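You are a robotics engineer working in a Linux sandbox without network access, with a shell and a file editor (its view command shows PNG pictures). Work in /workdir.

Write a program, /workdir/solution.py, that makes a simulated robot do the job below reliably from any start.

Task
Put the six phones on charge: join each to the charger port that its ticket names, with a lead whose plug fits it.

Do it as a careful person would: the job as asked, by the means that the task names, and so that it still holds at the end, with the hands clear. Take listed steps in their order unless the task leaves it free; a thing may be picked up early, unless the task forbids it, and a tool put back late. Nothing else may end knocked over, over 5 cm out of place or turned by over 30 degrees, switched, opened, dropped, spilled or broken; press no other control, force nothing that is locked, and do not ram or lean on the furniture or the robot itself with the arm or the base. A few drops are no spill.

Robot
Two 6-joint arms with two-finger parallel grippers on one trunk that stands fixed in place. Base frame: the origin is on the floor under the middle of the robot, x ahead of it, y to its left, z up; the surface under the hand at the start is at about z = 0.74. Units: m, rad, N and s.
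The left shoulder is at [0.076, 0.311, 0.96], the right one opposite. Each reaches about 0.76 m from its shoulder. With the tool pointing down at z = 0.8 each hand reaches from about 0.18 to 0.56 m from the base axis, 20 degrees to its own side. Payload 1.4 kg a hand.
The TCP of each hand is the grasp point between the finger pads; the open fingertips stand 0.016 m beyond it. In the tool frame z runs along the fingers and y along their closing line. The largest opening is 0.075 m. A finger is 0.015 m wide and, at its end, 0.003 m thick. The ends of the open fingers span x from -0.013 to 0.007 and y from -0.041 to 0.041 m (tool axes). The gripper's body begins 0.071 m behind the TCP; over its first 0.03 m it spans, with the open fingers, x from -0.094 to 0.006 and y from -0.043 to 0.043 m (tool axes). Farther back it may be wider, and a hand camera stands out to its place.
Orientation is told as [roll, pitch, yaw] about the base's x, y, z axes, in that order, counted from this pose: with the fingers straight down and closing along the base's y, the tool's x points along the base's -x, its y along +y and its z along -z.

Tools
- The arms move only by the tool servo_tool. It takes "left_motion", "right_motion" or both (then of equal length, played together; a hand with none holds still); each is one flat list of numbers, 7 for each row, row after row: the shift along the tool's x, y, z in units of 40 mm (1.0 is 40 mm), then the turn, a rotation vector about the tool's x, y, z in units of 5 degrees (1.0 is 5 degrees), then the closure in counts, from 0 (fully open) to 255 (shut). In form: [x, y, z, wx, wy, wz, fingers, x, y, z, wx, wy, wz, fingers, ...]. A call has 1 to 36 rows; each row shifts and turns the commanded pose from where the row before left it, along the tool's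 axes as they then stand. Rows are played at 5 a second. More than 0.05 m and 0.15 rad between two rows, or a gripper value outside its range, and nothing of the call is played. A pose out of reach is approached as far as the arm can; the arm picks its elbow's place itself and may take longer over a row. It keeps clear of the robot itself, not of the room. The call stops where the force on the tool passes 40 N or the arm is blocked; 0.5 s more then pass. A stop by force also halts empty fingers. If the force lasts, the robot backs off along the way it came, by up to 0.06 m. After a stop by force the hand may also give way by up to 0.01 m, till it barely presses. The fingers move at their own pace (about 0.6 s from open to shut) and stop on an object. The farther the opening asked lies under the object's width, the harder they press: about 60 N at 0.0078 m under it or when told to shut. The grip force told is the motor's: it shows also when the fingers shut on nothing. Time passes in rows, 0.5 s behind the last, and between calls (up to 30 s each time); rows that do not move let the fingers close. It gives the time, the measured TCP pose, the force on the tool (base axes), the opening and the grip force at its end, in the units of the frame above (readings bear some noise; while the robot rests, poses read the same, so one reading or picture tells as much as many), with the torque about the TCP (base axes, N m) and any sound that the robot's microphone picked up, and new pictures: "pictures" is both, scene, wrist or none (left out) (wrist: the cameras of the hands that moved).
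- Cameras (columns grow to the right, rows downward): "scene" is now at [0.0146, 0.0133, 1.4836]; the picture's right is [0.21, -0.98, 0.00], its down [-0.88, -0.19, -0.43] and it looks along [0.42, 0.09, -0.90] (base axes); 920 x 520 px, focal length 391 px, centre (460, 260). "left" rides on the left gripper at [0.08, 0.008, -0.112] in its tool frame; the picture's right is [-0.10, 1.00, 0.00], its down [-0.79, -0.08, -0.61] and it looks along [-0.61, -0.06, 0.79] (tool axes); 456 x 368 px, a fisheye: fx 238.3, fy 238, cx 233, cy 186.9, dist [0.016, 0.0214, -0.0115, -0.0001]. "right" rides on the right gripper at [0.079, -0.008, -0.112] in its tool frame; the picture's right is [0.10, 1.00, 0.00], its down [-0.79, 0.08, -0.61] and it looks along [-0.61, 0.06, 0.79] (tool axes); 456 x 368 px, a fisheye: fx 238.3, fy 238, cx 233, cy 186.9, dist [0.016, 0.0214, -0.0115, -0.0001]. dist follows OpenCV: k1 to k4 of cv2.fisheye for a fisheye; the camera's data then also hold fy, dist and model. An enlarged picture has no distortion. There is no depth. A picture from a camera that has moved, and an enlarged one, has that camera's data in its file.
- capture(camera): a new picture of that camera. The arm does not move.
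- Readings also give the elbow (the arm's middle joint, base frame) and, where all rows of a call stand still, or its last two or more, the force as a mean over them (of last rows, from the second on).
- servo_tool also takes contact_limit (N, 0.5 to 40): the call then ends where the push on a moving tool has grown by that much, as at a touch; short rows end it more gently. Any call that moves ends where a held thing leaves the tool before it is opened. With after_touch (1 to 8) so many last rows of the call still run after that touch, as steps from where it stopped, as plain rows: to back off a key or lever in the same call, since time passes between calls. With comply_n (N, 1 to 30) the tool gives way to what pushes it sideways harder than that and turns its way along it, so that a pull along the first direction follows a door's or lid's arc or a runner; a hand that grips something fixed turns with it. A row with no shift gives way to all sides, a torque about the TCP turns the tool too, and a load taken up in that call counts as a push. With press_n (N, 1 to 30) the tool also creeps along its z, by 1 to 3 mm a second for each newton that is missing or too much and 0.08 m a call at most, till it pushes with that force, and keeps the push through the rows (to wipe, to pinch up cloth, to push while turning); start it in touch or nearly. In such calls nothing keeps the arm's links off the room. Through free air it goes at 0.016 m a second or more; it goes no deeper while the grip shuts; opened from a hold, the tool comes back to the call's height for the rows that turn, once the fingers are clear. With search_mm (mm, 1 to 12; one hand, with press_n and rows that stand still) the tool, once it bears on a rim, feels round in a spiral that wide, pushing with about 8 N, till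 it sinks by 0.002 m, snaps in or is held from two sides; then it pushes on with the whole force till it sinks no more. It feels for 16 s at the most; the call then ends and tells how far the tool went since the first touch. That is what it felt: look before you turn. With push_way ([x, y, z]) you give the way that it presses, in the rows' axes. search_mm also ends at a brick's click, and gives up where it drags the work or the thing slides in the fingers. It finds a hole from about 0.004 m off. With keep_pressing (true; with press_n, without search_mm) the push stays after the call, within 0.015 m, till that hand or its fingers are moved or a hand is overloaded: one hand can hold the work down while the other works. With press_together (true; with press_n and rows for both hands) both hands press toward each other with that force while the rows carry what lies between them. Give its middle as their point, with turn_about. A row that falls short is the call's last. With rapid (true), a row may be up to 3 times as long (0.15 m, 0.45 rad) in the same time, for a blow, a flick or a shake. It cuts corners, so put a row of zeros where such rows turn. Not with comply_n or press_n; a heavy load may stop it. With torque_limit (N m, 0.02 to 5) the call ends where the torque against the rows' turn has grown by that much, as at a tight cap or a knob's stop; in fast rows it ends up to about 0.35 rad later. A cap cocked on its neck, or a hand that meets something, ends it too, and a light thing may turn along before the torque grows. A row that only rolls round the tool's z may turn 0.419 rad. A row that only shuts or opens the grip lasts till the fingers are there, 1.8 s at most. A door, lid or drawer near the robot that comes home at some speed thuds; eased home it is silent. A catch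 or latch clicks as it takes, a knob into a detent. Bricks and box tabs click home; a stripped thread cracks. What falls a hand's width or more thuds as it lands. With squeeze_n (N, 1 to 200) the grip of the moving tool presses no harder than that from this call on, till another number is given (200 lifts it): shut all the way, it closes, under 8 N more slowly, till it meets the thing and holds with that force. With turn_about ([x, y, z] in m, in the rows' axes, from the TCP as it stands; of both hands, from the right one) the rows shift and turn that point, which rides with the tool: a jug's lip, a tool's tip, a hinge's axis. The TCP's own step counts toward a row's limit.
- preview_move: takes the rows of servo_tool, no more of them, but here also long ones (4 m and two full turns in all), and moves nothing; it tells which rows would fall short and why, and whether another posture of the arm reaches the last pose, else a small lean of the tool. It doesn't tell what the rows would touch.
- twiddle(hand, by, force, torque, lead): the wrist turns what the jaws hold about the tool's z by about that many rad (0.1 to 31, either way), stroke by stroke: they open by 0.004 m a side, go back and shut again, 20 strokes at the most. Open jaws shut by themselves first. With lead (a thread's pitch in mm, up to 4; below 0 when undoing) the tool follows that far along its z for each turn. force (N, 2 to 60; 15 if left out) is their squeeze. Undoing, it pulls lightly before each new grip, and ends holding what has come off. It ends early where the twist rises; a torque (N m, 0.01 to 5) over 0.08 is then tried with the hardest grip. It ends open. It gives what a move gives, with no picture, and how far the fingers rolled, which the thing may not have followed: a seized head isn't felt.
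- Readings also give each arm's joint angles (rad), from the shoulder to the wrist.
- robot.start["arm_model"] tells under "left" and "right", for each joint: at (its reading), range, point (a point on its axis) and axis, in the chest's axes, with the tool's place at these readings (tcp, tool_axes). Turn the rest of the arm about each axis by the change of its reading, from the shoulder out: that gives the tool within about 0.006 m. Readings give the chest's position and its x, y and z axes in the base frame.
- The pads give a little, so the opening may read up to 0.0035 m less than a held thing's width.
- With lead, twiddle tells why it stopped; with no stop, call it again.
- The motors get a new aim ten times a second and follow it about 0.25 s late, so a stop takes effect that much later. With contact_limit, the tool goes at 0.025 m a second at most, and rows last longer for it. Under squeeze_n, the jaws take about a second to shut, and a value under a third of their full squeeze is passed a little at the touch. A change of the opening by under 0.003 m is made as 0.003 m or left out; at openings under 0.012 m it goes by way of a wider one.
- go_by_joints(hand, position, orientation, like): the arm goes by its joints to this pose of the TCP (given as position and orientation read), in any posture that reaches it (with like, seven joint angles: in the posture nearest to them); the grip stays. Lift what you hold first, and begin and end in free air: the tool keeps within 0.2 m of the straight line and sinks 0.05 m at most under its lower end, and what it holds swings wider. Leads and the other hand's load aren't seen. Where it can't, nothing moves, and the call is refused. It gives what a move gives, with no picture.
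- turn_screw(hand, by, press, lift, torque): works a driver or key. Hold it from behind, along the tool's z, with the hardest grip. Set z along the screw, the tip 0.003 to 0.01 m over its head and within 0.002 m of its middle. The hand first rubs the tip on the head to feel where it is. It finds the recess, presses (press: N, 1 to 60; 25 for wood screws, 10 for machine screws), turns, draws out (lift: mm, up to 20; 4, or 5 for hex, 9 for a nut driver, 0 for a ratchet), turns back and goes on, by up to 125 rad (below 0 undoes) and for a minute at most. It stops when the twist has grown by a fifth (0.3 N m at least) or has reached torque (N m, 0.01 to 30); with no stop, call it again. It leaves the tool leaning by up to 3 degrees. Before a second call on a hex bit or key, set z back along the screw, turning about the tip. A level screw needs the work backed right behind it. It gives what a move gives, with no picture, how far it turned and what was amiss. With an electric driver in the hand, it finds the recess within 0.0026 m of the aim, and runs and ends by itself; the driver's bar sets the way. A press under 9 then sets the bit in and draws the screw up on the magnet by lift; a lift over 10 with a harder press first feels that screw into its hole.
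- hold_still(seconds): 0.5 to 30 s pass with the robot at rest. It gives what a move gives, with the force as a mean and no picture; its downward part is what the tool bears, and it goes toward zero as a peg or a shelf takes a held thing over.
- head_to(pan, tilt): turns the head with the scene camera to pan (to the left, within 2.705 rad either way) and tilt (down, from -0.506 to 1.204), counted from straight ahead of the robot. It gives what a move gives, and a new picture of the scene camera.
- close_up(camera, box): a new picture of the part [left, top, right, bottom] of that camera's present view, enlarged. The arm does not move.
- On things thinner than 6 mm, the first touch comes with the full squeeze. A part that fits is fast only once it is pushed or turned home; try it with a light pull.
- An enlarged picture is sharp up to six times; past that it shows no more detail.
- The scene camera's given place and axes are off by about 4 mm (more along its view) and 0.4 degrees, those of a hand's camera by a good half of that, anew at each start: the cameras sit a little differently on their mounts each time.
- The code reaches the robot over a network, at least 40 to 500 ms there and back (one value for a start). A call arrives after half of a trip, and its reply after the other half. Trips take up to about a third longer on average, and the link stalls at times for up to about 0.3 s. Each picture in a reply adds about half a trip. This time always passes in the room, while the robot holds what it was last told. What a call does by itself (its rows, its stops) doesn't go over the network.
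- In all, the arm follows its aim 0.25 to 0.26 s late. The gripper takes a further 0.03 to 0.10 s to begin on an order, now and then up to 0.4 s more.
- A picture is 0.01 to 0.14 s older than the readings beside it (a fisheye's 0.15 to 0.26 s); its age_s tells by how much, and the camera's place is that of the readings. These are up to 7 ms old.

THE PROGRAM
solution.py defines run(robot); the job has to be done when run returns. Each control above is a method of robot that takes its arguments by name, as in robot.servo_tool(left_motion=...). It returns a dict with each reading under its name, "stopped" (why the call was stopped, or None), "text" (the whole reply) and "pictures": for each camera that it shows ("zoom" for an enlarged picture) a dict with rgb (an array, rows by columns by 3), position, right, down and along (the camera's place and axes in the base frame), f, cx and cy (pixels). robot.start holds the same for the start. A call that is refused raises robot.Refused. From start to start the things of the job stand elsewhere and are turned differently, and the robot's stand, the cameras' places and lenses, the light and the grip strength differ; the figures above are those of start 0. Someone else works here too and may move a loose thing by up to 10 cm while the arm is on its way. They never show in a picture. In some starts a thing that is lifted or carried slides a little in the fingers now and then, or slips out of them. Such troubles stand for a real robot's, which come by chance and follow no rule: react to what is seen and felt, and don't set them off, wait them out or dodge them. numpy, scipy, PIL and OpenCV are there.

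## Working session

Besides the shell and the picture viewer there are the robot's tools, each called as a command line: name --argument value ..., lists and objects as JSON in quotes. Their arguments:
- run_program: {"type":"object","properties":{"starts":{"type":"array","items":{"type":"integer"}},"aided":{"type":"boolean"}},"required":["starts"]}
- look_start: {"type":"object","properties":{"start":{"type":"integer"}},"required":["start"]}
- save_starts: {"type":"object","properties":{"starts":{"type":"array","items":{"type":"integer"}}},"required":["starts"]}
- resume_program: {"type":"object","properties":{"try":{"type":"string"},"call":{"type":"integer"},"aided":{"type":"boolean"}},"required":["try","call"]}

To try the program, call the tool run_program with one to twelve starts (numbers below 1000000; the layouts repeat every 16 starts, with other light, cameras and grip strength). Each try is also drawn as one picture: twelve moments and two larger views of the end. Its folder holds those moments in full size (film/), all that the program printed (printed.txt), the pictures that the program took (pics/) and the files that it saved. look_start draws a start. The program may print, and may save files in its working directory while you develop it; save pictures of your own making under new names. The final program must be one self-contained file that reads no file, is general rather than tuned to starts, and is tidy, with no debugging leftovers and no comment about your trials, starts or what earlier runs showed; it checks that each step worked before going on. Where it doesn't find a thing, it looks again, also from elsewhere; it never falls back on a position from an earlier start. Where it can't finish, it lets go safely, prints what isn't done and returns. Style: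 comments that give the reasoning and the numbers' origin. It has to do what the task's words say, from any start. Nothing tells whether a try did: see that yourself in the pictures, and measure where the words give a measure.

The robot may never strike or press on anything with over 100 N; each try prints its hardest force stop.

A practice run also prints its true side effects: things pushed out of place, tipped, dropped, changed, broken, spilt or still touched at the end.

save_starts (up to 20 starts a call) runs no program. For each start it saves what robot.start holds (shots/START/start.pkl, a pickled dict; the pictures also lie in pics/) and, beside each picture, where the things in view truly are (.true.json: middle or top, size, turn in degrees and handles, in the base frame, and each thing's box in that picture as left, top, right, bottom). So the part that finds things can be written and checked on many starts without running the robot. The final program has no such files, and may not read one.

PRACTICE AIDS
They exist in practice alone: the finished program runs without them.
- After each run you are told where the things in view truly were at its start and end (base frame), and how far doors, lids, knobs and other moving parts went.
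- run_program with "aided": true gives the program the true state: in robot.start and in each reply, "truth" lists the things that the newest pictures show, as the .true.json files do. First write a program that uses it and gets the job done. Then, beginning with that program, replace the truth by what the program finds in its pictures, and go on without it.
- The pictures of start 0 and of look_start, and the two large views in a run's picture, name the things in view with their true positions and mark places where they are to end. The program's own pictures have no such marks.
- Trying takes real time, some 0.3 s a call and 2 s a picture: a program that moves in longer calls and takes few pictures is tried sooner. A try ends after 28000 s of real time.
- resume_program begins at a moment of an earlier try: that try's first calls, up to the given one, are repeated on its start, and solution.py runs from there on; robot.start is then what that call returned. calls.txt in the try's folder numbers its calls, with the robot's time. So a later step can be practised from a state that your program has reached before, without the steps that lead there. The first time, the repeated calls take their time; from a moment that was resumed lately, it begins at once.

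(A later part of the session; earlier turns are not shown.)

```bash
cd /workdir; cat src/d_*.py src/f_*.py
```

```text
# ---------------------------------------------------------------- plugs and leads

class Shape:
    """A kind of plug. Its frame has the origin in the middle of the body's front face, which
    rests on the port when the plug is home, x along the metal tip and y across the flats."""

    def __init__(self, length, width, height, tip, tip_width, tip_height):
        self.length, self.width, self.height, self.tip = length, width, height, tip
        self.middle = np.array([-length / 2, 0, 0])
        self.body = np.vstack([self.ring(x, width - 2 * bevel, height - 2 * bevel, 0.3 * height - bevel)
                               for x, bevel in ((0, 0.75), (-0.75, 0), (0.75 - length, 0), (-length, 0.75))])
        self.metal = np.vstack([self.ring(x, tip_width, tip_height * taper, 0.2) for x, taper in
                                ((0, 1), (tip - 2, 1), (tip, 0.4))])
        self.hull = corners((-length - 4, 1), (-width / 2 - 2, width / 2 + 2), (-height / 2 - 2, height / 2 + 2))
        # The edges between the rear face and the top and sides, as in panel_edges, and those faces' normals.
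        faces = [(Z, height, Y, width), (Y, width, Z, height), (-Y, width, Z, height)]
        self.creases = np.array([[*(X * (0.75 - length) + up * depth / 2 + along * part * (span / 2 - 0.3 * height)),
                                  *-X, *along, 1, *up]
                                 for up, depth, along, span in faces for part in np.linspace(-1, 1, 16)])
        self.sleeve = np.vstack([self.ring(-length, 6, 6, 3), self.ring(-length - 14, 4, 4, 2)])

    @staticmethod
    def ring(x, width, height, radius):
        """A cross-section with rounded corners."""
        angles = (np.arange(24) + 0.5) * np.pi / 12
        way = np.c_[np.cos(angles), np.sin(angles)]
        return np.c_[np.full(24, x), np.sign(way) * (width / 2 - radius, height / 2 - radius) + way * radius]


SHAPES = {  # measured from pictures
    "wide": Shape(28.0, 16.0, 9.0, 9.0, 12.0, 4.8),
    "small": Shape(24.0, 12.1, 7.7, 6.0, 8.0, 2.6),
    "pin": Shape(24.0, 8.4, 8.5, 14.0, 3.0, 3.0),
}

# The leads' colours as multiples of the mat's, which takes out the light and the camera's cast.
COLOURS = {
    "black": (0.48, 0.46, 0.45), "white": (1.80, 1.78, 1.72), "teal": (0.50, 1.14, 1.10),
    "pink": (1.72, 1.02, 1.22), "brown": (0.97, 0.71, 0.53), "yellow": (1.70, 1.42, 0.45),
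}
OPPONENTS = np.array([1, -0.5 + 0.866j, -0.5 - 0.866j])  # rgb to a plane with grey at 0 and hue as angle


def ramp(value, low, high):
    return np.clip((value - low) / (high - low), 0, 1)


def likeness(rgb, colour):
    """How much pixels, given as multiples of the mat's colour, look like a lead (0 to 1)."""
    light = rgb.mean(-1)
    tint = rgb @ OPPONENTS / (light + 0.1)
    if colour == "black":
        return ramp(light, 0.72, 0.58) * ramp(np.abs(tint), 0.35, 0.22)
    if colour == "white":
        return ramp(light, 1.15, 1.35) * ramp(np.abs(tint), 0.3, 0.2)
    own = np.array(COLOURS[colour])
    tint = tint / (own @ OPPONENTS / (own.mean() + 0.1))
    return ramp(np.abs(tint), 0.3, 0.6) * ramp(np.abs(np.angle(tint)), 17 * DEG, 10 * DEG)


def contrast(rgb, colour):
    """A sum of the channels that is high on a lead; being linear, it keeps blurred edges in place."""
    if colour in ("black", "white"):
        return rgb.mean(-1) * (1 if colour == "white" else -1)
    own = np.array(COLOURS[colour]) @ OPPONENTS
    return (rgb @ OPPONENTS / own).real


def silhouette(view, pose, points):
    """Samples half a millimetre apart on the outline of a convex solid: the points, in the
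    solid's frame, and their outward normals in the picture."""
    seen = carry(pose, points)
    pixels = view.pixels(seen)
    hull = cv2.convexHull(pixels.astype(np.float32), returnPoints=False).ravel()
    hull = np.r_[hull, hull[0]]
    sides = np.diff(pixels[hull], axis=0)
    way = np.r_[0, np.cumsum(np.linalg.norm(sides, axis=1))]
    at = np.arange(0, way[-1], 0.5 * view.f / seen[0, 2])
    normals = sides[np.searchsorted(way, at, "right") - 1][:, ::-1] * (1, -1)
    samples = np.column_stack([np.interp(at, way, points[hull, k]) for k in range(3)])
    return samples, normals / np.linalg.norm(normals, axis=1, keepdims=True)


def fit_plug(view, mat, colour, kind, guess, doubt, reaches, hidden=(), shaded=False):
    """Fit a plug's body to its outline; poses are in the station frame. Returns the pose, its
    covariance and the share of the outline that agrees. Where the hand shades the plug's top, the
    crease between that and the light rear face is fitted too; it tells pitch from distance."""
    rgb, mask, shape = view.rgb / mat, view.cover(hidden), SHAPES[kind]

    def outline(pose):
        points, normals = silhouette(view, pose, shape.body)
        pixels = view.pixels(carry(pose, points))
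        sleeve = cv2.convexHull(view.pixels(carry(pose, shape.sleeve)).astype(np.float32))
        keep = view.inside(pixels, 3) & (sample(mask, pixels[None])[0] == 0)
        keep &= [cv2.pointPolygonTest(sleeve, pixel, False) < 0 for pixel in pixels]
        crease = shape.creases[shaded & (shape.creases[:, 10:] @ guess[2, :3] > 0.6)]
        return (np.vstack([points[keep], crease[:, :3]]),
                np.vstack([normals[keep], edge_normals(view, pose, crease)[1]]),
                np.r_[np.ones(keep.sum(), bool), np.zeros(len(crease), bool)])

    def find(pixels, normals, outside, reach):
        line = profiles(rgb, pixels, normals, reach + 4)
        slope = -ndimage.gaussian_filter1d(contrast(line, colour), 1.0, order=1)
        inner, outer = np.roll(line, 3, 1), np.roll(line, -3, 1)
        light, grey = inner.mean(-1), np.abs(inner @ OPPONENTS) < 0.3 * inner.mean(-1)
        if colour == "white":  # shade dims it to the mat's grey, and gloss lifts black nearly as far
            fits = grey & (light > 0.6)
        elif colour == "black":
            fits = grey & (light < 0.9) & (light < 0.88 * outer.mean(-1))
        else:
            fits = (likeness(inner, colour) > 0.4) & (contrast(outer, colour) < 0.6 * contrast(inner, colour))
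        rise = ndimage.gaussian_filter1d(np.log(line.mean(-1) + 0.2), 1.0, order=1)
        rise *= (likeness(inner, colour) > 0.4) | grey & (colour in ("black", "white"))
        return np.where(outside, steepest(slope, fits & (slope > 0.015), reach), steepest(rise, rise > 0.012, reach))

    change, left, points, agree = fit_pose(view, inverse(view.pose) @ guess, doubt, outline, find, reaches, 0.5)
    return guess @ motion(change), left, agree.mean() if len(agree) else 0.0


def template(kind, yaw):
    """What a plug that lies on the mat looks like in a plan of 1 mm cells, about its body's middle:
    the lead's colour on the body and the sleeve, and none in a band around the body."""
    shape = SHAPES[kind]
    x, y, _ = np.moveaxis(carry(turned(Z, -yaw), lattice(np.arange(-36, 37), np.arange(-36, 37), 0)), -1, 0)
    beyond = np.maximum(np.abs(x) - shape.length / 2 - 1, np.abs(y) - shape.width / 2)
    body = beyond < -0.5
    sleeve = (x < -shape.length / 2 - 3) & (x > -shape.length / 2 - 19) & (np.abs(y) < 1.6)
    band = (beyond > 2) & (beyond < 5) & ((x > 0) | (np.abs(y) > 4.5))
    return (0.8 * body / body.sum() + 0.2 * sleeve / sleeve.sum() - 1.2 * band / band.sum()).astype(np.float32)


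def plug_candidates(mask, kind):
    """Places in a plan where the body of such a plug may lie: (score, row, column, yaw), best first."""
    thick = cv2.distanceTransform((cv2.blur(mask, (3, 3)) > 0.5).astype(np.uint8), cv2.DIST_L2, 5) > 2.9
    padded, found = np.pad(mask, 50), []
    yaws = np.arange(-180, 180, 7.5) * DEG
    templates = [template(kind, yaw) for yaw in yaws]
    for rows, columns in ndimage.find_objects(ndimage.label(ndimage.binary_dilation(thick, iterations=3))[0]):
        window = padded[rows.start + 10:rows.stop + 90, columns.start + 10:columns.stop + 90]
        score = np.array([cv2.matchTemplate(window, pattern, cv2.TM_CCORR) for pattern in templates])
        top = score.max(0)
        for row, column in zip(*np.nonzero((top == ndimage.maximum_filter(top, 13)) & (top > 0.35))):
            found.append((top[row, column], rows.start + row - 4, columns.start + column - 4,
                          yaws[score[:, row, column].argmax()]))
    inside = [find for find in found if 0 <= find[1] < mask.shape[0] and 0 <= find[2] < mask.shape[1]]
    return sorted(inside, reverse=True)


# ---------------------------------------------------------------- what lies on the mat

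GRIP_AT = 0.65   # where the fingertips take a plug's body, as a share of its length from the front
TILT = 30 * DEG  # forward, so that the hand reaches the ports and its fingers clear the charger's top


def grasp_pose(footing):
    """The tool pose with the fingertips on either side of a place, in line with its heading."""
    return footing @ hand_pose((0, 0, 0), 0, TILT) @ rigid(-FINGERTIP)


class Plug:
    def __init__(self, colour, kind, pose, quality=0.0):
        self.colour, self.kind, self.shape, self.pose = colour, kind, SHAPES[kind], pose
        self.quality = quality  # of the sighting: 1.5 for a plug in plain view, under 1 for a mere stretch of cord
        self.hold = np.eye(4)   # how the grasp is to differ from the usual one

    @property
    def middle(self):
        return carry(self.pose, self.shape.middle)

    def __str__(self):
        return f"{self.colour} {self.kind} plug"

    def about_face(self):
        """The same body taken for a plug that points the other way."""
        return Plug(self.colour, self.kind, self.pose @ rigid(-self.shape.length * X) @ turned(Z, np.pi), self.quality)

    @property
    def pitch(self):
        """How far its nose points down."""
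        return -np.arcsin(self.pose[2, 0])

    def footing(self):
        """The place where the fingertips are to close on it, with its heading: on the mat, unless
        the plug is higher up than the error of a sighting can account for."""
        spot = carry(self.pose, -GRIP_AT * self.shape.length * X) - Z * self.shape.height / 2
        return rigid(spot * (1, 1, spot[2] > 3)) @ turned(Z, heading(self.pose))

    def grasp(self, ahead=0):
        """The tool pose that takes it, or one that lies so much farther ahead. It follows a marked pitch."""
        dip = np.clip(self.pitch - np.clip(self.pitch, -6 * DEG, 6 * DEG), -8 * DEG, 25 * DEG)
        return grasp_pose(self.footing() @ rigid(ahead * X) @ self.hold @ turned(Y, dip))


class Table:
    """The mat as the head camera sees it now: a plan of 1 mm cells with a mask for each lead."""

    PLAN = lattice(np.arange(-404.0, -4), np.arange(-560.0, 560), 5)

    def __init__(self, views, station):
        self.views, self.station = views, station
        self.eye = views[0].pose[:3, 3]
        image = flatten(views, self.PLAN)
        usual = np.median(image[200:, 200:-200][image[200:, 200:-200].any(2)], axis=0)
        # The table's wooden edge has the colour of a lead: keep to the hull of the mat's largest patch.
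        ratio = image / usual
        plain = (np.abs(ratio @ OPPONENTS) < 0.13 * ratio.mean(2)) & (np.abs(ratio.mean(2) - 1) < 0.35)
        plain = cv2.morphologyEx(plain.astype(np.uint8), cv2.MORPH_OPEN, np.ones((5, 5)))
        labels, _ = ndimage.label(cv2.morphologyEx(plain, cv2.MORPH_CLOSE, np.ones((9, 9))))
        patch = (labels == np.bincount(labels.ravel())[1:].argmax() + 1).astype(np.uint8)
        ground = cv2.fillConvexPoly(patch, cv2.convexHull(cv2.findNonZero(patch)), 1) * image.any(2)
        # The light is uneven, so the mat's colour is taken locally, as the median over 6 cm.
        coarse = np.where((ground * plain)[..., None], image, usual)[2::4, 2::4].astype(np.uint8)
        self.mat = cv2.resize(cv2.blur(cv2.medianBlur(coarse, 15).astype(np.float32), (5, 5)), ground.shape[::-1])
        # Along the station's foot runs a band of shade, which is not to be taken for the black lead.
        band = (image / self.mat)[-40:].mean(2)
        self.mat[-40:] *= np.clip(ndimage.median_filter(band, (1, 81)), 0.55, 1)[..., None]
        self.masks = {colour: (likeness(image / self.mat, colour) * ground).astype(np.float32) for colour in COLOURS}
        for port in station.phones:  # the cradles are as dark as a lead
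            self.masks["black"][(self.PLAN[..., 0] > -13) & (np.abs(self.PLAN[..., 1] - port.place[1]) < 55)] = 0
        for port in station.filled():
            self.masks[port.colour] *= 1 - self.hidden_by(carry(rigid(port.place), SHAPES[port.kind].hull))
        self.covered = np.max(list(self.masks.values()), axis=0)
        self.cords = {colour: self.points(colour) for colour in COLOURS}

    def at_height(self, points, heights):
        """Points moved along the head camera's lines of sight."""
        return self.eye + (points - self.eye) * ((heights - self.eye[2]) / (points[..., 2] - self.eye[2]))[..., None]

    def cells(self, points):
        """Column and row at which the plan shows points."""
        return (self.at_height(points, self.PLAN[0, 0, 2]) - self.PLAN[0, 0])[..., 1::-1]

    def hidden_by(self, solid):
        mask = np.zeros(self.PLAN.shape[:2], np.uint8)
        return cv2.fillConvexPoly(mask, cv2.convexHull(self.cells(solid).round().astype(np.int32)), 1)

    def tidied(self, colour):
        """A lead's mask without specks."""
        mask = self.masks[colour] > 0.5
        if colour == "black":  # the shadows at the foot of the station and of the other leads are as dark
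            others = np.max([self.masks[other] for other in COLOURS if other != colour], axis=0) > 0.5
            mask &= ~ndimage.binary_dilation(others, np.ones((9, 9))) & (self.PLAN[..., 0] < -24)
        labels, _ = ndimage.label(ndimage.binary_opening(mask, np.ones((2, 2))))
        return (labels > 0) & (np.bincount(labels.ravel())[labels] > 30)

    def points(self, colour):
        """Points 2 mm apart all over a lead. From a port its cord hangs out some 15 cm before it meets the mat."""
        points = self.PLAN[::2, ::2][self.tidied(colour)[::2, ::2]]
        ports = [port.place for port in self.station.filled() if port.colour == colour]
        if not ports:
            return points
        distance = np.linalg.norm((points[:, None] - ports)[..., :2], axis=2).min(1)
        return self.at_height(points, np.interp(distance, (45, 160), (PORT_HEIGHT, 5)))

    def fit(self, colour, kind, guess, doubt, reaches):
        middle = carry(guess, SHAPES[kind].middle)
        view = max(self.views, key=lambda v: np.minimum(v.project(middle), v.size - v.project(middle)).min())
        mat = sample(self.mat, self.cells(middle)[None, None])[0, 0]
        pose, _, share = fit_plug(view, mat, colour, kind, guess, doubt, reaches)
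        return Plug(colour, kind, pose, share)

    def sightings(self, colour, kind):
        """Where such a plug may lie, the best first."""
        shape, found = SHAPES[kind], []
        for score, row, column, yaw in plug_candidates(self.masks[colour], kind)[:6]:
            lying = rigid(self.at_height(self.PLAN[row, column], shape.height / 2)) @ turned(Z, yaw)
            fits = [self.fit(colour, kind, lying @ rigid(X * shift - shape.middle),
                             spread((3, 1.5, 0.3), (3, 2, 6)), (3, 2, 1, 1)) for shift in (-4, 0, 4)]
            found.append(max(fits, key=lambda plug: plug.quality))
            cord = [self.cells(place[:3, 3] + 2 * Z) for place in self.cord_behind(found[-1])[3:15]]
            trails = sum(sample(self.masks[colour], cell[None, None])[0, 0] for cell in cord)  # a plug has a cord
            found[-1].quality += 0.5 * score - 0.3 * ramp(trails, 5, 0)
        return sorted(found, key=lambda plug: -plug.quality)

    def at_port(self, port, colour):
        """The plug that sits or hangs in a port."""
        doubt = spread((2.5, 0.3, 0.2), (1, 1, 4))
        fits = [self.fit(colour, port.kind, rigid(port.place - X * out), doubt, (3, 2, 1, 1)) for out in (0, 4, 8)]
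        return max(fits, key=lambda plug: plug.quality)

    def gapes(self, port):
        """Whether a port is plainly empty. The limits lie midway between what empty and filled ports score."""
        return find_opening(self.views, port.place[1], port.kind, 1.5)[0] > (0.86 if port.kind == "wide" else 0.42)

    def cord_behind(self, plug):
        """Places 4 mm apart along the cord behind a plug, each heading for the plug. The cord is
        followed through stretches where other leads cover it."""
        support = np.maximum(self.masks[plug.colour], 0.4 * self.covered)
        place, places = plug.footing() @ rigid(X * (GRIP_AT - 1) * plug.shape.length), []
        ahead = np.outer(-np.arange(2, 15), X) + 2 * Z
        for _ in range(50):
            ways = [place @ turned(Z, angle) for angle in np.array([0, -6, 6, -12, 12, -20, 20, -28, 28]) * DEG]
            scores = sample(support, self.cells(np.array([carry(way, ahead) for way in ways]))).mean(1)
            if scores.max() < 0.3 or not -390 < place[0, 3] < -12:
                break
            place = ways[np.argmax(scores - 0.01 * np.arange(len(ways)))] @ rigid(-4 * X)
            places.append(place)
        return places

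    def lying_on(self, plug):
        """For each other lead, at how many places 2 mm apart it covers a plug's cord."""
        line = [carry(place, [(0, 0, 2), (2, 0, 2)]) for place in self.cord_behind(plug)] + [[plug.middle] * 2]
        return Counter({colour: np.sum(sample(mask, self.cells(np.array(line))) > 0.7)
                        for colour, mask in self.masks.items() if colour != plug.colour})

    def clutter(self, plug, cord):
        """Points of all leads, as if lying on the mat, but for those of a plug and the cord behind it."""
        own = self.cords[plug.colour]
        beyond = np.abs(carry(inverse(plug.pose), self.at_height(own, np.full(len(own), 5))) - plug.shape.middle)
        apart = (beyond[:, 0] > plug.shape.length / 2 + 8) | (beyond[:, 1] > plug.shape.width / 2 + 5)
        for place in cord:
            apart &= np.linalg.norm((own - place[:3, 3])[:, :2], axis=1) > 6.5
        others = [points for colour, points in self.cords.items() if colour != plug.colour]
        return np.vstack([own[apart]] + others) * (1, 1, 0) + 3 * Z

    def clear_spots(self, colour, y):
        """Places on the mat for a plug, those first that are free of other leads and near to y."""
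        taken = np.max([mask for other, mask in self.masks.items() if other != colour], axis=0) > 0.5
        room = cv2.distanceTransform((~taken).astype(np.uint8), cv2.DIST_L2, 5)
        spots = lattice(np.arange(-200, -99, 10), y + np.arange(-90, 91, 10), 0).reshape(-1, 3)
        way = np.linalg.norm(spots - (-120, y, 0), axis=1)
        worth = np.minimum(sample(room, self.cells(spots)[None])[0], 30) - 0.1 * way
        return spots[np.argsort(-worth)[:60]]
```

```bash
cd /workdir; cat src/g_*.py
```

```text
# ---------------------------------------------------------------- handling a plug

CLEAR = 110.0    # height of the TCP on its way across the table
CARRY = 70.0     # and with a plug, so as to lift little of the lead
SPARE = 14.0     # the fingers come down open by this much more than what they are to take
CORD = 4.0       # a cord's thickness
LOOK = 13.0      # at this height the fingertips are just over the plugs on the mat
PLOUGH = 5.0     # at this height the fingertips pass over a cord on the mat, where lower down they would drag it
RUB = 3.5        # N, the push under which the tip is rubbed over a port
JAB = 7.0        # N more after each stroke, so that a tip which has caught goes in before it is rubbed out again
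HOME = 21.0      # N, the push that seats every kind of plug; from about 26 N the arm counts as blocked
# The pads fix a plug sideways. The mat gives its height and pitch at the grasp, but it may slide later.
AT_GRASP = spread((4, 0.3, 1.2), (3, 3, 1.5))
AFTER_CARRYING = spread((3, 0.3, 2.5), (3, 5, 1.5))


def swung(pose, point, turn):
    """A pose turned about a point."""
    return rigid(point) @ turn @ rigid(-point) @ pose


def raised(pose, height):
    return rigid(Z * (height - pose[2, 3])) @ pose


class Hand(Arm):
    """An arm at work: picks a plug off the mat, keeps track of how it sits, and plugs it in."""

    def __init__(self, robot, side):
        super().__init__(robot, side)
        self.station = None
        self.eye = None      # where the head camera is
        self.mat = None      # the mat's colour in this hand's camera
        self.plug = None     # what the fingers hold, its pose in the camera's frame
        self.grasped = None  # that pose as it was at the grasp

    def calibrate(self, head):
        """Look at the station from all round, so that the filter learns the arm's errors. The first look takes
        in a phone, as the charger's row of ports fits just as well when it is shifted by one."""
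        def sees_station(place, yaw, aim, width=240):
            self.move(hand_pose(mirror * place, self.sign * yaw * DEG, TILT))
            return self.locate(self.look(mirror * (10, aim, 35), width), self.station, least_share=0.8)

        def sees_fingertips(place):
            if not sees_station(place, 0, 0):
                return False
            view = self.look(carry(self.pose, (0, 0, 10)), 110)
            self.locate(view, self.station)
            return self.find_fingertips(view)

        self.station, self.foot, self.eye = head.station, head.correction, head.overview.pose[:3, 3]
        mirror = np.array([1, self.sign, 1])
        for y in (125, 200, 90, 260):
            self.forget()
            self.move(hand_pose(mirror * (-150, 200, 130), 0, TILT), hold=0)
            if (sees_station((-120, y, 80), 0, y, 300)
                    and any(sees_fingertips(place) for place in ((-50, 0, 56), (-44, 17, 54), (-52, 34, 60)))
                    and sees_station((-60, 250, 60), 0, 250)
                    and sees_station((-140, 200, 60), -35, 60)
                    and sees_station((-130, 60, 60), 35, 170)):
                break
        else:
            raise Setback(f"the {self.side} hand's camera does not find the station")
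        # The mat is what is grey under the hand; leads cover a good part of it.
        view = self.look(mirror * (10, 170, 35), 240)
        level = self.pose @ rigid(turn=FINGERS_DOWN) @ turned(Y, TILT)
        under = carry(level, lattice(np.arange(80), np.arange(-60, 60), 0))
        colours = flatten([view], under * (1, 1, 0)).reshape(-1, 3)
        colours = colours[colours.any(1)]
        tint = np.abs(colours @ OPPONENTS) / colours.mean(1)
        self.mat = np.median(colours[tint <= max(0.2, np.percentile(tint, 20))], axis=0)
        DBG('mat', self.mat)

    def can_grasp(self, tool):
        return all(self.reaches(raised(tool, height)) for height in (15, CARRY))

    def can_serve(self, port):
        return self.reaches(grasp_pose(rigid(port.place + (-18, 0, -4))))

    def hover(self, goal, opening, height):
        """Come from the side to a height above a pose, and take the bearings there."""
        self.park()
        self.closure = 255 * (1 - opening / FULL_OPENING)
        self.move(raised(goal, CLEAR), raised(goal, height))
        ahead = carry(goal, FINGERTIP) * (1, 1, 0) + (50, 0, 30)
        self.locate(self.look(ahead, 260), self.station)

    def find(self, plug, error, maybe_propped=False):
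        """Correct a plug's pose, which may be off by some mm, with the hand's camera. The head camera
        takes it to lie flat, but other cords may prop up all of it, or its tail, along that line of sight."""
        view = self.look(plug.middle, 70)
        sight = (self.eye - plug.middle) @ plug.pose[:3, :3] / (self.eye - plug.middle)[2]
        ways = block_diag([sight], [np.cross(sight, X) / plug.shape.length, X * DEG])

        def fit(*propped):  # mm of the whole, mm more of the tail, degrees of roll
            doubt = spread((error, error, 1.2), (3, 3, 5)) + any(propped) * ways.T @ np.diag([2, 3, 10]) ** 2 @ ways
            pose, _, share = fit_plug(view, self.mat, plug.colour, plug.kind, plug.pose @ motion(propped @ ways), doubt,
                                      (2 * error, 1.3 * error, 0.7 * error, 1, 0.6), self.fingers())
            return share - 0.12 * any(propped), pose

        fits = [fit(0, 0, 0)]
        if maybe_propped and fits[0][0] < 0.7:
            fits += [fit(whole, tail, roll) for whole, tail, roll in product((0, 4, 9), (-4, 0, 6, 12), (0, -20, 20))
                     if whole + tail >= 0]
        share, pose = max(fits, key=lambda pair: pair[0])
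        DBG('see', plug, 'share %.2f' % share, as_six(inverse(plug.pose) @ pose) / np.r_[1, 1, 1, [DEG] * 3], 'first %.2f' % fits[0][0])
        SHOW('seen', view, pose, plug)
        if share < 0.35:
            raise Setback(f"the {plug} is not where it was seen")
        plug.pose = pose

    def land(self, goal):
        """Bring the fingertips down. Where they are to be on the mat, touching it gets their height right."""
        if carry(goal, FINGERTIP)[2] > 1:
            DBG('NOTE propped', carry(goal, FINGERTIP)[2].round(1))
            self.move(goal, speed=8)
        else:
            self.move(rigid(-2 * Z) @ goal, speed=8, hold=0)
            self.press(rigid(-2 * Z) @ goal, FINGERTIP, [-2 * Z], hold=2)
        DBG('down', as_six(inverse(goal) @ self.pose) / np.r_[1, 1, 1, [DEG] * 3], 'z', carry(self.pose, FINGERTIP)[2])

    def pick(self, plug, landing, slide):
        """Take a plug off the mat. To get past other cords the fingers may land so far ahead of their
        place and plough to it, and then slide the plug back by so much before they lift it."""
        self.hover(plug.grasp(landing), plug.shape.width + SPARE, 52)
        self.find(plug, 3, maybe_propped=True)
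        self.move(rigid(LOOK * Z) @ plug.grasp(landing))
        self.find(plug, 1.5)
        self.move(rigid(LOOK * Z) @ plug.grasp(landing))
        if landing:
            self.move(rigid(PLOUGH * Z) @ plug.grasp(landing), rigid(PLOUGH * Z) @ plug.grasp(), speed=8)
            self.find(plug, 3)
        self.land(plug.grasp())
        self.close_on(plug)
        self.lift(slide)

    def reseat(self, plug, port):
        """Take a plug that may have come loose in its port, and push it home again. It is not
        pulled out first, as that would drag the phone along. Returns whether it snapped in."""
        plug.pose = rigid(port.place + X * min(plug.pose[0, 3], 0))
        goal = plug.grasp()
        self.hover(goal, plug.shape.width + 9, CARRY)  # the neighbours leave no more room
        self.move(rigid(12 * Z) @ goal)
        self.locate(self.look(port.place, 230), self.station)
        self.move(rigid(12 * Z) @ goal, goal, speed=5)
        self.close_on(plug)
        snapped = self.drive_home(port, (0, 3))
        self.let_go()
        return snapped

    def close_on(self, plug):
        shape = plug.shape
        self.grip(0)
        DBG('grip', self.opening)
        # A plug that has rolled on its side is taken all the same: laid down elsewhere, it rolls back.
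        if not shape.height - 3 < self.opening < shape.width + 0.5:
            raise Setback(f"the fingers closed on something else than the {plug}")
        # The pads centre the plug and turn it into line with them; the fingertips are level with its underside.
        hand = self.pose
        spot = carry(hand, carry(inverse(hand), plug.middle) * (1, 0, 1))
        on_mat = plug.footing()[2, 3] == 0
        spot[2] = carry(hand, FINGERTIP)[2] + shape.height / 2 + on_mat * abs(plug.pitch) * shape.length / 2
        yaw = np.arctan2(-hand[0, 1], hand[1, 1])
        lying = rigid(spot) @ turned(Z, yaw) @ turned(Y, plug.pitch) @ rigid(-shape.middle)
        self.plug = Plug(plug.colour, plug.kind, inverse(self.camera(self.errors)) @ lying)
        self.grasped = self.plug.pose

    def lift(self, slide=0):
        """See how the plug has been taken, slide it back by so much and lift it."""
        self.measure(AT_GRASP)
        self.grasped, pose = self.plug.pose, self.pose
        if slide:
            pose = rigid(PLOUGH * Z - slide * np.cross(pose[:3, 1], Z)) @ pose
            self.move(pose, speed=12, hold=0)
        self.move(raised(pose, CARRY), speed=20, hold=0)

    def tow(self, footing, shift):
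        """Take a cord at a place and draw it along the mat, so that its plug trails after it."""
        goal = grasp_pose(footing)
        self.hover(goal, CORD + SPARE, 52)
        self.move(rigid(LOOK * Z) @ goal)
        self.land(goal)
        self.grip(CORD - 2)  # a light hold, about 15 N
        DBG('NOTE tow grip', self.opening)
        pose = rigid(PLOUGH * Z) @ self.pose
        self.move(pose, rigid(shift) @ pose, speed=10)
        self.grip(CORD + SPARE)

    def held(self):
        """The held plug's pose in the station frame."""
        return self.camera(self.errors) @ self.plug.pose

    def holding_at(self, pose):
        """The tool pose that puts the held plug at a pose."""
        return pose @ inverse(self.held()) @ self.pose

    def measure(self, doubt):
        """Find how the plug sits in the fingers. If it isn't as it was grasped, a knock has tipped it or the
        cord's twist has rolled it. A pin plug is round to the touch and may sit at any roll, which doesn't matter."""
        plug, shape = self.plug, self.plug.shape
        view = self.look(carry(self.held(), shape.middle), 45)
        guess = view.pose @ self.grasped

        def fit(roll, pitch):
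            start = guess @ swung(turned(X, roll * DEG), -GRIP_AT * shape.length * X, turned(Y, pitch * DEG))
            wider = doubt + spread(0, (8 * bool(roll), 0, 0))
            pose, _, share = fit_plug(view, self.mat, plug.colour, plug.kind, start, wider,
                                      (4, 2.5, 1.5, 0.8, 0.5, 0.5), self.fingers(0.1), shaded=True)
            return share - 0.1 * bool(pitch or roll and plug.kind != "pin"), pose

        rolls = (0, -22, 22, 45) if plug.kind == "pin" else (0, -12, 12, -24, 24)
        fits = [fit(roll, 0) for roll in rolls[:4 if plug.kind == "pin" else 1]]
        if max(share for share, _ in fits) < 0.75:
            fits += [fit(roll, pitch) for roll, pitch in product(rolls, (0, -10, 10, 20))]
        plug.quality, pose = max(fits, key=lambda pair: pair[0])
        DBG('in hand share %.2f' % plug.quality, as_six(inverse(guess) @ pose) / np.r_[1, 1, 1, [DEG] * 3], 'first %.2f' % fits[0][0])
        SHOW('held', view, pose, plug)
        if plug.kind == "pin":
            pose = pose @ turned(X, -as_six(inverse(guess) @ pose)[3])
        plug.pose = inverse(view.pose) @ pose

    def tip(self, port):
        """Where the held plug's tip is, counted from a port's mouth."""
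        return carry(self.held(), self.plug.shape.tip * X) - port.place

    def sight(self, port, width):
        """Take the bearings at a port, from what shows past the held plug. Returns whether the station is in place."""
        shape = self.plug.shape
        view = self.look(port.place if width > 100 else carry(self.held(), (-5, 0, 3)), width)
        both = np.array([-1, 1])
        body = corners((-shape.length - 15, 1), both * (shape.width / 2 + 1), both * (shape.height / 2 + 0.3))
        return self.locate(view, self.station, [carry(self.held(), solid) for solid in (body, shape.metal)], least=7)

    def at_port(self, port, x, y=0.0, z=0.0):
        """The tool pose that holds the plug straight with its tip so far from a port's mouth."""
        return self.holding_at(rigid(port.place + (x - self.plug.shape.tip, y, z)))

    def lean(self, goal, forces, towards=None):
        """Press with the held plug's tip."""
        point = carry(inverse(self.pose) @ self.held(), self.plug.shape.tip * X)
        return self.press(goal, point, forces, towards)

    def scrub(self, port, half_width, top):
        """Rub the tip up the face in a zigzag under a light push, till it is read at a height. It is
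        tapered, so that it drops into the mouth where it passes within a millimetre, and then stays there."""
        forward, sideways, upwards, high = RUB, {1: 0.8, -1: -0.8}, 0.0, 0
        for count, z in enumerate(np.arange(-2.6, top + 3, 0.6)):
            side = (-1) ** count
            y, force = side * half_width, np.array([forward, sideways[side], upwards])
            forces = force + np.outer((0, 0, 0.5, 1, 1, 0.5, 0), JAB * X)
            if not self.lean(self.at_port(port, 0.5, y, z), forces, self.at_port(port, 0.5, y, z + 1.5)):
                return
            tip = self.tip(port)
            DBG('scrub %.1f %.1f' % (y, z), tip, force)
            # The forces make up for the tip's friction and for what the joints' lag is off by.
            sideways[side] = np.clip(sideways[side] + 0.15 * (y - tip[1]), -2.5, 2.5)
            upwards = np.clip(upwards + 0.15 * (z - tip[2]), -2.5, 2.5)
            forward = min(forward + 0.8 * (tip[0] < -1), 2 * RUB)
            high += tip[2] > top and z > top - 1
            if tip[0] > 4.5 or high == 2:
                return

    def push(self, port, depth, force, rock=0):
        """Push along a port, or pull, and ease off again, all in one call: a pause under load counts as blocked.
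        Meanwhile the plug may be rocked about the mouth by some degrees, which frees a tip that is wedged."""
        phases = np.pad(np.arange(16 if rock else 1) * np.pi / 4, (7, 3))
        shares = np.r_[np.linspace(1 / 6, 1, 7), np.ones(len(phases) - 10), 0.7, 0.35, 0.05]
        turns = rock * DEG * (np.outer(-np.sin(phases), Y) + np.outer(np.sin(phases / 2) / 2, Z))
        goals = [swung(self.at_port(port, depth), port.place, motion(np.r_[0, 0, 0, turn])) for turn in turns]
        self.lean(goals, np.outer(force * shares, X))
        DBG('pushed', force, rock, self.tip(port))

    def drive_home(self, port, rocks):
        """Push till the port's catch snaps, which is the proof that the plug is fast, or till it
        shows that the tip is not in the mouth. Returns whether it snapped."""
        self.heard["snap"] = 0
        for count, rock in enumerate(rocks):
            self.push(port, self.plug.shape.tip - 2, HOME + count, rock)
            if self.heard["snap"] or self.tip(port)[0] < 3.5:
                break
        DBG('RESULT', self.plug, 'rock', rock, self.tip(port), bool(self.heard["snap"]))
        return bool(self.heard["snap"])

    def back_out(self, port):
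        """Draw the tip straight out: rising with it still in would lift a phone out of its cradle."""
        for pull in (3, 6, 10, 15):
            if self.tip(port)[0] > 3.5:
                self.push(port, -2, -pull, 3)
        self.move(self.at_port(port, -15, 0, -1), speed=8)

    def present(self, port):
        """Hold the plug up short of its port, and check that it sits so that the hand can take it home."""
        shape = self.plug.shape
        y = self.sign * max(self.sign * port.place[1], -30)  # the far ports are at the end of the arm's reach
        self.move(hand_pose((-105, y, CARRY), 0, 15 * DEG))
        self.jump(self.command)
        if self.opening < shape.width - 2.6:  # the pads give by about a millimetre
            raise Setback(f"the {self.plug} is on its side or has slipped")
        self.measure(AFTER_CARRYING)
        home = self.at_port(port, shape.tip)
        top = CHARGER_TOP if port in self.station.charger else PHONE_TOP
        face = lattice(0, np.arange(-20, 21) + port.place[1], top)
        DBG('room', clearance(home, self.opening, face), 'tilt', np.arcsin(home[0, 2]) / DEG, 'roll', np.arcsin(home[2, 1]) / DEG)
        # Tilted by more than 48 degrees, the hand has its camera down among the cords.
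        if not (self.plug.quality > 0.3 and 15 * DEG < np.arcsin(home[0, 2]) < 48 * DEG
                and self.reaches(home, 0.3) and clearance(home, self.opening, face) > 0):
            raise Setback(f"the {self.plug} sits badly in the fingers")

    def insert(self, port):
        """Plug in what the fingers hold. The arm bends under the push, so that a tip in the mouth is read
        a little above it; each further attempt rubs a wider band, and up to another height."""
        usual = {"wide": 0.5, "small": 0.7, "pin": 1.5}[port.kind]
        for attempt, top in enumerate(usual + np.array([0, 1.3, -0.5, 2.5])):
            self.present(port)
            self.move(self.at_port(port, -35, 0, 15), self.at_port(port, -12, 0, 0))
            self.sight(port, 230)
            self.move(self.at_port(port, -4, 1.5 * self.sign, -2.5), speed=6)
            seen = self.sight(port, 70)
            DBG('before', self.tip(port))
            self.move(self.at_port(port, -1, 0, -3), hold=0)
            self.scrub(port, 2.5 + 0.4 * attempt, top)
            if self.drive_home(port, (0, 3, 5, 7)):
                port.colour = self.plug.colour
                self.let_go()
                return
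            self.back_out(port)
            if not seen and port in self.station.phones:  # a phone that rides on its cradle's posts is shoved back in
                DBG('NOTE shove')
                self.move(self.at_port(port, -20, 8, 7), speed=8)
                self.lean(self.at_port(port, 0, 8, 7), np.outer((1, 2, 3, 4, 5, 5, 3, 0), X))
                self.move(self.at_port(port, -20, 8, 7), speed=8)
        raise Setback(f"the {self.plug} does not go into {port.name}")

    def put_down(self, spots, headings=(0, -40, 40)):
        """Lay the held plug on the mat, with the first heading and at the first spot that are within reach."""
        goals = (grasp_pose(rigid(spot + 2 * Z) @ turned(Z, angle * DEG)) for angle, spot in product(headings, spots))
        goal = next(filter(self.can_grasp, goals), None)
        if goal is not None and self.held()[2, 3] > 15:
            back = rigid(-25 * X * (self.held()[0, 3] > -25)) @ self.pose  # it may stick in a port
            self.move(back, raised(back, CARRY), raised(goal, CARRY), goal, speed=20)
        self.let_go()

    def let_go(self):
        """Open no wider than needed, as the cradles' posts stand close by, and rise off the plug."""
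        self.plug = None
        self.press(self.pose, FINGERTIP, [0 * X])
        self.grip(self.opening + 6)
        self.move(rigid((-5, 0, 30)) @ self.pose, speed=10, hold=0)

    def withdraw(self):
        """Get clear with empty fingers, from wherever the hand is."""
        self.plug = None
        if self.closure == 255:
            self.grip(self.opening + 6)
        self.play([rigid(Z * max(0, CLEAR - self.pose[2, 3]) - 10 * X) @ self.command], hold=0)
        self.grip(40)  # wide enough to drop a cord that clings
        self.park()
```

```bash
cd /workdir; cat src/e_*.py
```

```text
# ---------------------------------------------------------------- the arms

JOINTS = [0, 1, 3, 4, 5, 6]  # the third entry of the readings is no joint
FINGERS_DOWN = np.diag([-1.0, 1, -1])
# How far friction and sag leave each joint behind its command, going up and going down (rad).
LAG_UP = np.array([0.0065, 0.019, 0.011, 0.017, 0.012, 0.009])
LAG_DOWN = np.array([0.005, 0.027, 0.014, 0.014, 0.012, 0.008])
STIFFNESS = 1000 * np.array([80, 80, 80, 10, 10, 10.0])  # of the joints' servos, measured (N mm/rad)
FULL_OPENING = 75.0
FINGERTIP = np.array([5.8, 0, 16.0])  # the fingers end at their rear edge (tool frame)
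# A finger is a wedge with a flat back at x = 6.5: its front edge and its thickness at four levels of z.
FINGER = np.array([(1, 3.6, 16), (-22, 8.5, -3), (-30, 13, -14), (-85, 45, -70)])
# What sets the true hand off the read one: the joints' zeros and scales, their play, the arm's foot
# and the camera's mount. The spreads add up to the millimetres and degrees that the task states.
ZERO, SCALE, PLAY, FOOT, MOUNT = (slice(k, k + 6) for k in range(0, 30, 6))
ERROR_SPREAD = np.r_[np.array([0.6, 0.9, 0.9, 2.2, 2.0, 3.0]) * DEG, [0.015] * 6, [0.002] * 3, [0.003] * 3,
                     [7.0] * 3, [1.0 * DEG] * 3, [2.3] * 3, [0.25 * DEG] * 3]
MIDDLE_POSTURE = np.array([0, 0.9, 1.6, 0.5, 1.57, 0])


def hand_pose(point, yaw, tilt):
    """A tool pose with the fingers tilted forward from straight down, then turned about the vertical."""
    return rigid(point) @ turned(Z, yaw) @ turned(Y, -tilt) @ rigid(turn=FINGERS_DOWN)


def clearance(tool, opening, points):
    """How far points stay outside the two fingers and the gap between them."""
    x, y, z = carry(inverse(tool), points).T
    front, thick = (np.interp(-z, -FINGER[:, 2], FINGER[:, k]) for k in (0, 1))
    return np.max([front - x, x - 6.5, np.abs(y) - opening / 2 - thick, z - 16], axis=0).min(initial=np.inf)


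class Chain:
    """An arm's kinematics in the base frame, as its readings have them."""

    def __init__(self, start, side):
        model = start["arm_model"][side]
        chest = rigid(1000 * np.array(start["chest position"]),
                      Rotation.from_matrix(np.transpose(start["chest axes"])).as_matrix())
        axes = np.array(model["axis"])[JOINTS] @ chest[:3, :3].T
        self.axes = axes / np.linalg.norm(axes, axis=1, keepdims=True)
        self.points = carry(chest, 1000 * np.array(model["point"])[JOINTS])
        self.rest = np.array(model["at"])[JOINTS]
        self.limits = np.array(model["range"])[JOINTS]
        self.tool = chest @ rigid(1000 * np.array(model["tcp"]),
                                  Rotation.from_matrix(np.transpose(model["tool_axes"])).as_matrix())

    def forward(self, joints):
        """The tool's pose and its Jacobian."""
        pose, axes, points = np.eye(4), [], []
        turns = Rotation.from_rotvec(self.axes * (joints - self.rest)[:, None]).as_matrix()
        for axis, point, turn in zip(self.axes, self.points, turns):
            axes.append(pose[:3, :3] @ axis)
            points.append(carry(pose, point))
            pose = pose @ rigid(point - turn @ point, turn)
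        pose = pose @ self.tool
        return pose, np.vstack([np.cross(axes, pose[:3, 3] - np.array(points)).T, np.transpose(axes)])

    def solve(self, goal, joints):
        """The joints nearest to the given ones that put the tool at the goal, or None."""
        for _ in range(25):
            pose, jacobian = self.forward(joints)
            error = np.r_[goal[:3, 3] - pose[:3, 3], as_six(goal @ inverse(pose))[3:]]
            step = np.linalg.lstsq(jacobian, error, rcond=None)[0]
            if np.abs(step).max() < 1e-6:
                return joints
            joints = np.clip(joints + step * min(1, 0.4 / np.abs(step).max()), *self.limits.T)
        return None


class Arm:
    """One arm, moved in the station frame. A Kalman filter learns from every picture of the station
    how the true hand differs from the read one; moves lead the goal by the joints' known lag."""

    def __init__(self, robot, side):
        self.robot, self.side = robot, side
        self.sign = 1 if side == "left" else -1
        self.chain = Chain(robot.start, side)
        self.foot = np.eye(4)  # the base frame in the station frame
        self.forget()
        self.joints = self.chain.rest
        self.heard = Counter()
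        self.read(robot.start)
        self.command = self.reading
        self.closure = 0.0
        self.lens = robot.start["pictures"][side]
        self.mount = inverse(self.reading) @ camera_pose(self.lens)

    def forget(self):
        self.errors, self.doubt = np.zeros(30), np.diag(ERROR_SPREAD ** 2)

    def read(self, reply):
        turn = Rotation.from_euler("xyz", reply[self.side + "_orientation"]).as_matrix() @ FINGERS_DOWN
        self.opening = 1000 * reply[self.side + "_grip_width"]
        self.heard.update(sound for sound in ("snap", "pop") if sound in str(reply.get("heard")))
        if reply.get("heard"): DBG('heard', reply["heard"])
        self.follow(rigid(1000 * np.array(reply[self.side + "_position"]), turn),
                    np.array(reply[self.side + "_joint angles"])[JOINTS])

    def follow(self, reading, roughly):
        self.reading = reading
        joints = self.chain.solve(reading, roughly)  # the pose is told more finely than the angles
        joints = roughly if joints is None else joints
        # What a picture showed of a joint's play fades as that joint moves on.
        fade = np.ones(30)
        fade[PLAY] = np.exp(-np.abs(joints - self.joints) / 0.015)
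        self.errors = self.errors * fade
        self.doubt = self.doubt * np.outer(fade, fade) + np.diag((1 - fade ** 2) * ERROR_SPREAD ** 2)
        self.joints = joints

    def base(self, errors):
        shoulder = self.chain.points[0]
        return self.foot @ rigid(shoulder) @ motion(errors[FOOT]) @ rigid(-shoulder)

    def true_pose(self, errors):
        joints = self.joints + errors[ZERO] + errors[PLAY] + errors[SCALE] * (self.joints - MIDDLE_POSTURE)
        return self.base(errors) @ self.chain.forward(joints)[0]

    @property
    def pose(self):
        return self.true_pose(self.errors)

    def joints_for(self, goal, near=None):
        """The readings at which the true tool is at a goal, or None if it is out of reach."""
        errors = self.errors
        joints = self.chain.solve(inverse(self.base(errors)) @ goal, MIDDLE_POSTURE if near is None else near)
        if joints is None:
            return None
        return (joints - errors[ZERO] - errors[PLAY] + errors[SCALE] * MIDDLE_POSTURE) / (1 + errors[SCALE])

    def reaches(self, goal, bend=0.5):
        """Whether the goal leaves every joint room to correct and to push, and the elbow bent by so much."""
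        joints = self.joints_for(goal)
        return joints is not None and joints[2] > bend and np.abs(joints - self.chain.limits.T).min() > 0.12

    def play(self, commands, hold=1):
        """Run through commanded poses (base frame). Returns whether no stop ended it."""
        rows = []
        for command in commands:
            six = as_six(inverse(self.command) @ command)
            count = int(max(np.linalg.norm(six[:3]) / 48, np.linalg.norm(six[3:]) / 0.145)) + 1  # a row's limits
            for k in range(count, 0, -1):
                following = between(self.command, command, 1 / k)
                six = as_six(inverse(self.command) @ following)
                rows.append([*(six[:3] / 40), *(six[3:] / (5 * DEG)), self.closure])
                self.command = following
        rows += [[0] * 6 + [self.closure]] * hold
        for k in range(0, len(rows), 36):
            motion_rows = np.ravel(rows[k:k + 36]).astype(float).tolist()
            reply = self.robot.servo_tool(**{self.side + "_motion": motion_rows})
            self.read(reply)
            if reply["stopped"]:
                DBG('stopped:', reply["stopped"])
                self.command = self.reading  # a stop drops what was commanded
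                return False
        return True

    def lead(self, joints, travel):
        """The joint commands that leave the arm at `joints` after this travel."""
        way = np.clip(travel / 0.003, -1, 1)
        return joints + (LAG_UP - LAG_DOWN) / 2 + way * (LAG_UP + LAG_DOWN) / 2

    def move(self, *goals, speed=30.0, hold=3):
        """Take the true tool through the goals along straight lines, at about so many mm a row.
        It slows down towards the end, as the links ring after a sudden stop."""
        commands, pose, joints = [], self.pose, self.joints
        for goal in goals:
            six = as_six(inverse(pose) @ goal)
            count = int(max(np.linalg.norm(six[:3]) / speed, np.linalg.norm(six[3:]) / 0.11)) + 1
            parts = np.arange(1, count + 1) / count
            if goal is goals[-1]:
                parts = np.r_[parts[:-1], 1 - np.array([0.5, 0.2, 0.05, 0]) / count]
            for part, share in zip(parts, np.diff(parts, prepend=0)):
                following = self.joints_for(between(pose, goal, part), joints)
                if following is None:
                    raise Setback("out of reach")
                commands.append(self.chain.forward(self.lead(following, (following - joints) / share))[0])
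                joints = following
            pose = goal
        if not self.play(commands, hold):
            raise Setback("the arm was stopped")

    def press(self, goals, point, forces, towards=None, hold=0):
        """Lean on something at a point of the tool with one force after the other, at one goal or at one
        for each. Each joint is commanded past the goal by what its soft servo needs for its share of the
        force, and by its lag on the way from the present pose to the goal, or on to another pose."""
        commands = []
        for goal, force in zip(np.broadcast_to(goals, (len(forces), 4, 4)), forces):
            joints, aim = (self.joints_for(pose, self.joints) for pose in (goal, goal if towards is None else towards))
            if joints is None or aim is None:
                raise Setback("out of reach")
            pose, jacobian = self.chain.forward(joints)
            load = force @ self.foot[:3, :3]
            torques = np.r_[load, np.cross(pose[:3, :3] @ point, load)] @ jacobian
            commands.append(self.chain.forward(self.lead(joints, aim - self.joints) + torques / STIFFNESS)[0])
        return self.play(commands, hold)

    def grip(self, opening):
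        self.closure = float(np.clip(255 * (1 - opening / FULL_OPENING), 0, 255))
        self.play([], hold=2)

    def jump(self, pose):
        """Go to a pose in free air (base frame). Unlike rows, this sets the command outright."""
        angles = Rotation.from_matrix(pose[:3, :3] @ FINGERS_DOWN).as_euler("xyz")
        joints = self.chain.solve(pose, MIDDLE_POSTURE)
        joints = self.joints if joints is None else joints
        try:
            reply = self.robot.go_by_joints(hand=self.side, position=(pose[:3, 3] / 1000).tolist(),
                                            orientation=angles.tolist(), like=np.insert(joints, 2, 0).tolist())
        except self.robot.Refused:
            DBG('NOTE refused')
            self.play([pose], hold=2)
            return
        self.read(reply)
        if reply["stopped"]: DBG('stopped:', reply["stopped"])
        self.command = self.reading if reply["stopped"] else pose

    def park(self):
        """High and to the side, where the head camera sees past the arm."""
        self.jump(hand_pose((250, 500 * self.sign, 1000), 0, 0))

    def camera(self, errors):
        return self.true_pose(errors) @ self.mount @ motion(errors[MOUNT])

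    def look(self, point, width):
        """An enlarged picture from the hand's camera that is about so many mm wide at a point."""
        seen = carry(inverse(self.camera(self.errors)), point)
        lens, size = self.lens, np.array(self.lens["rgb"].shape[1::-1])
        angle = np.arctan2(np.linalg.norm(seen[:2]), seen[2])
        radius = lens["f"] * angle * (1 + np.dot(lens["dist"], angle ** np.arange(2, 10, 2)))
        middle = (lens["cx"], lens["cy"]) + radius * seen[:2] / np.linalg.norm(seen[:2])
        half = np.clip(lens["f"] * np.arctan(width / 2 / np.linalg.norm(seen)), size[0] / 12, size[1] / 2)
        middle = np.clip(middle, half, size - half)
        reply = self.robot.close_up(camera=self.side, box=[int(v) for v in np.r_[middle - half, middle + half]])
        view = View(reply["pictures"]["zoom"])
        self.follow(view.told @ inverse(self.mount), self.joints)
        view.pose = self.camera(self.errors)
        return view

    def fingers(self, spare=0.5):
        """Convex solids that hold the two fingers, with so many mm to spare (station frame)."""
        pose, solids = self.pose, []
        for sign in (1, -1):
            levels = [corners((front, 6.5), sign * (self.opening / 2 + np.array([0.5 - spare, thick + spare])), [z])
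                      for front, thick, z in FINGER + np.outer((1, 0, 0, 0), Z * spare)]
            solids += [carry(pose, np.vstack(levels[k:k + 2])) for k in range(3)]
        return solids

    def locate(self, view, station, hidden=(), least=25, least_share=0.55):
        """Correct the arm's model by the station's edges in a picture just taken, if enough of them fit."""
        before = self.camera(self.errors)
        slopes = np.transpose([as_six(self.camera(self.errors + step) @ inverse(before)) / 1e-5
                               for step in 1e-5 * np.eye(30)])
        doubt = slopes @ self.doubt @ slopes.T
        spare = 0.5 if self.doubt[MOUNT, MOUNT][0, 0] < 1 else 4  # wider till the camera's mount is known
        left, count, share = station.locate(view, doubt, self.fingers(spare) + list(hidden))
        good = count >= least and share > least_share
        if good:
            gain = self.doubt @ slopes.T @ np.linalg.inv(doubt)
            for _ in range(3):  # the first corrections are too large to be linear
                self.errors = self.errors + gain @ as_six(view.pose @ inverse(self.camera(self.errors)))
            self.doubt = self.doubt - gain @ (doubt - left) @ gain.T
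        view.pose = self.camera(self.errors)
        SHOW('locate', self, view, station, hidden, before, doubt, count, share)
        return good

    def find_fingertips(self, view):
        """Correct the camera's mount by where the dark fingertips end before a light ground."""
        misses, slopes = [], []
        for sign in (1, -1):
            tip = FINGERTIP + Y * sign * (self.opening / 2 + 2.15)
            down = np.cross(Y, tip - self.mount[:3, 3])
            down /= np.linalg.norm(down)
            grid = lattice(np.arange(-14, 9, 0.1), np.arange(-11, 11, 0.1), 0)
            points = tip + grid[..., :1] * down + grid[..., 1:2] * Y
            grey = flatten([view], carry(self.pose, points)).mean(2)
            dark = cv2.morphologyEx((grey < np.percentile(grey, [3, 70]).mean()).astype(np.uint8),
                                    cv2.MORPH_OPEN, np.ones((12, 12)))
            labels, _ = ndimage.label(dark)
            if not labels[0].any():
                return False
            rows, columns = np.nonzero(labels == np.bincount(labels[0])[1:].argmax() + 1)
            end = columns[rows > rows.max() - 10]
            SHOW('image', 'tip', np.dstack([grey] * 3) + 40 * (labels > 0)[..., None] * X)
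            if rows.max() > len(grey) - 10 or not 20 < np.ptp(end) < 60:  # the end is 3 mm thick
                return False
            found = points[rows.max(), int(end.mean())]
            for way in (down, Y):
                across = np.cross(np.cross(tip - self.mount[:3, 3], way), tip - self.mount[:3, 3])
                across /= np.linalg.norm(across)
                misses.append(across @ (tip - found))
                lever, across = carry(inverse(self.mount), tip), across @ self.mount[:3, :3]
                slopes.append(np.r_[np.zeros(MOUNT.start), across, np.cross(lever, across)])
        slopes = np.array(slopes)
        gain = self.doubt @ slopes.T @ np.linalg.inv(slopes @ self.doubt @ slopes.T + 0.15 ** 2 * np.eye(4))
        self.errors, self.doubt = self.errors + gain @ misses, self.doubt - gain @ slopes @ self.doubt
        DBG('tips', self.side, np.array(misses), 'mount', self.errors[MOUNT][:3], self.errors[MOUNT][3:] / DEG)
        return True
```

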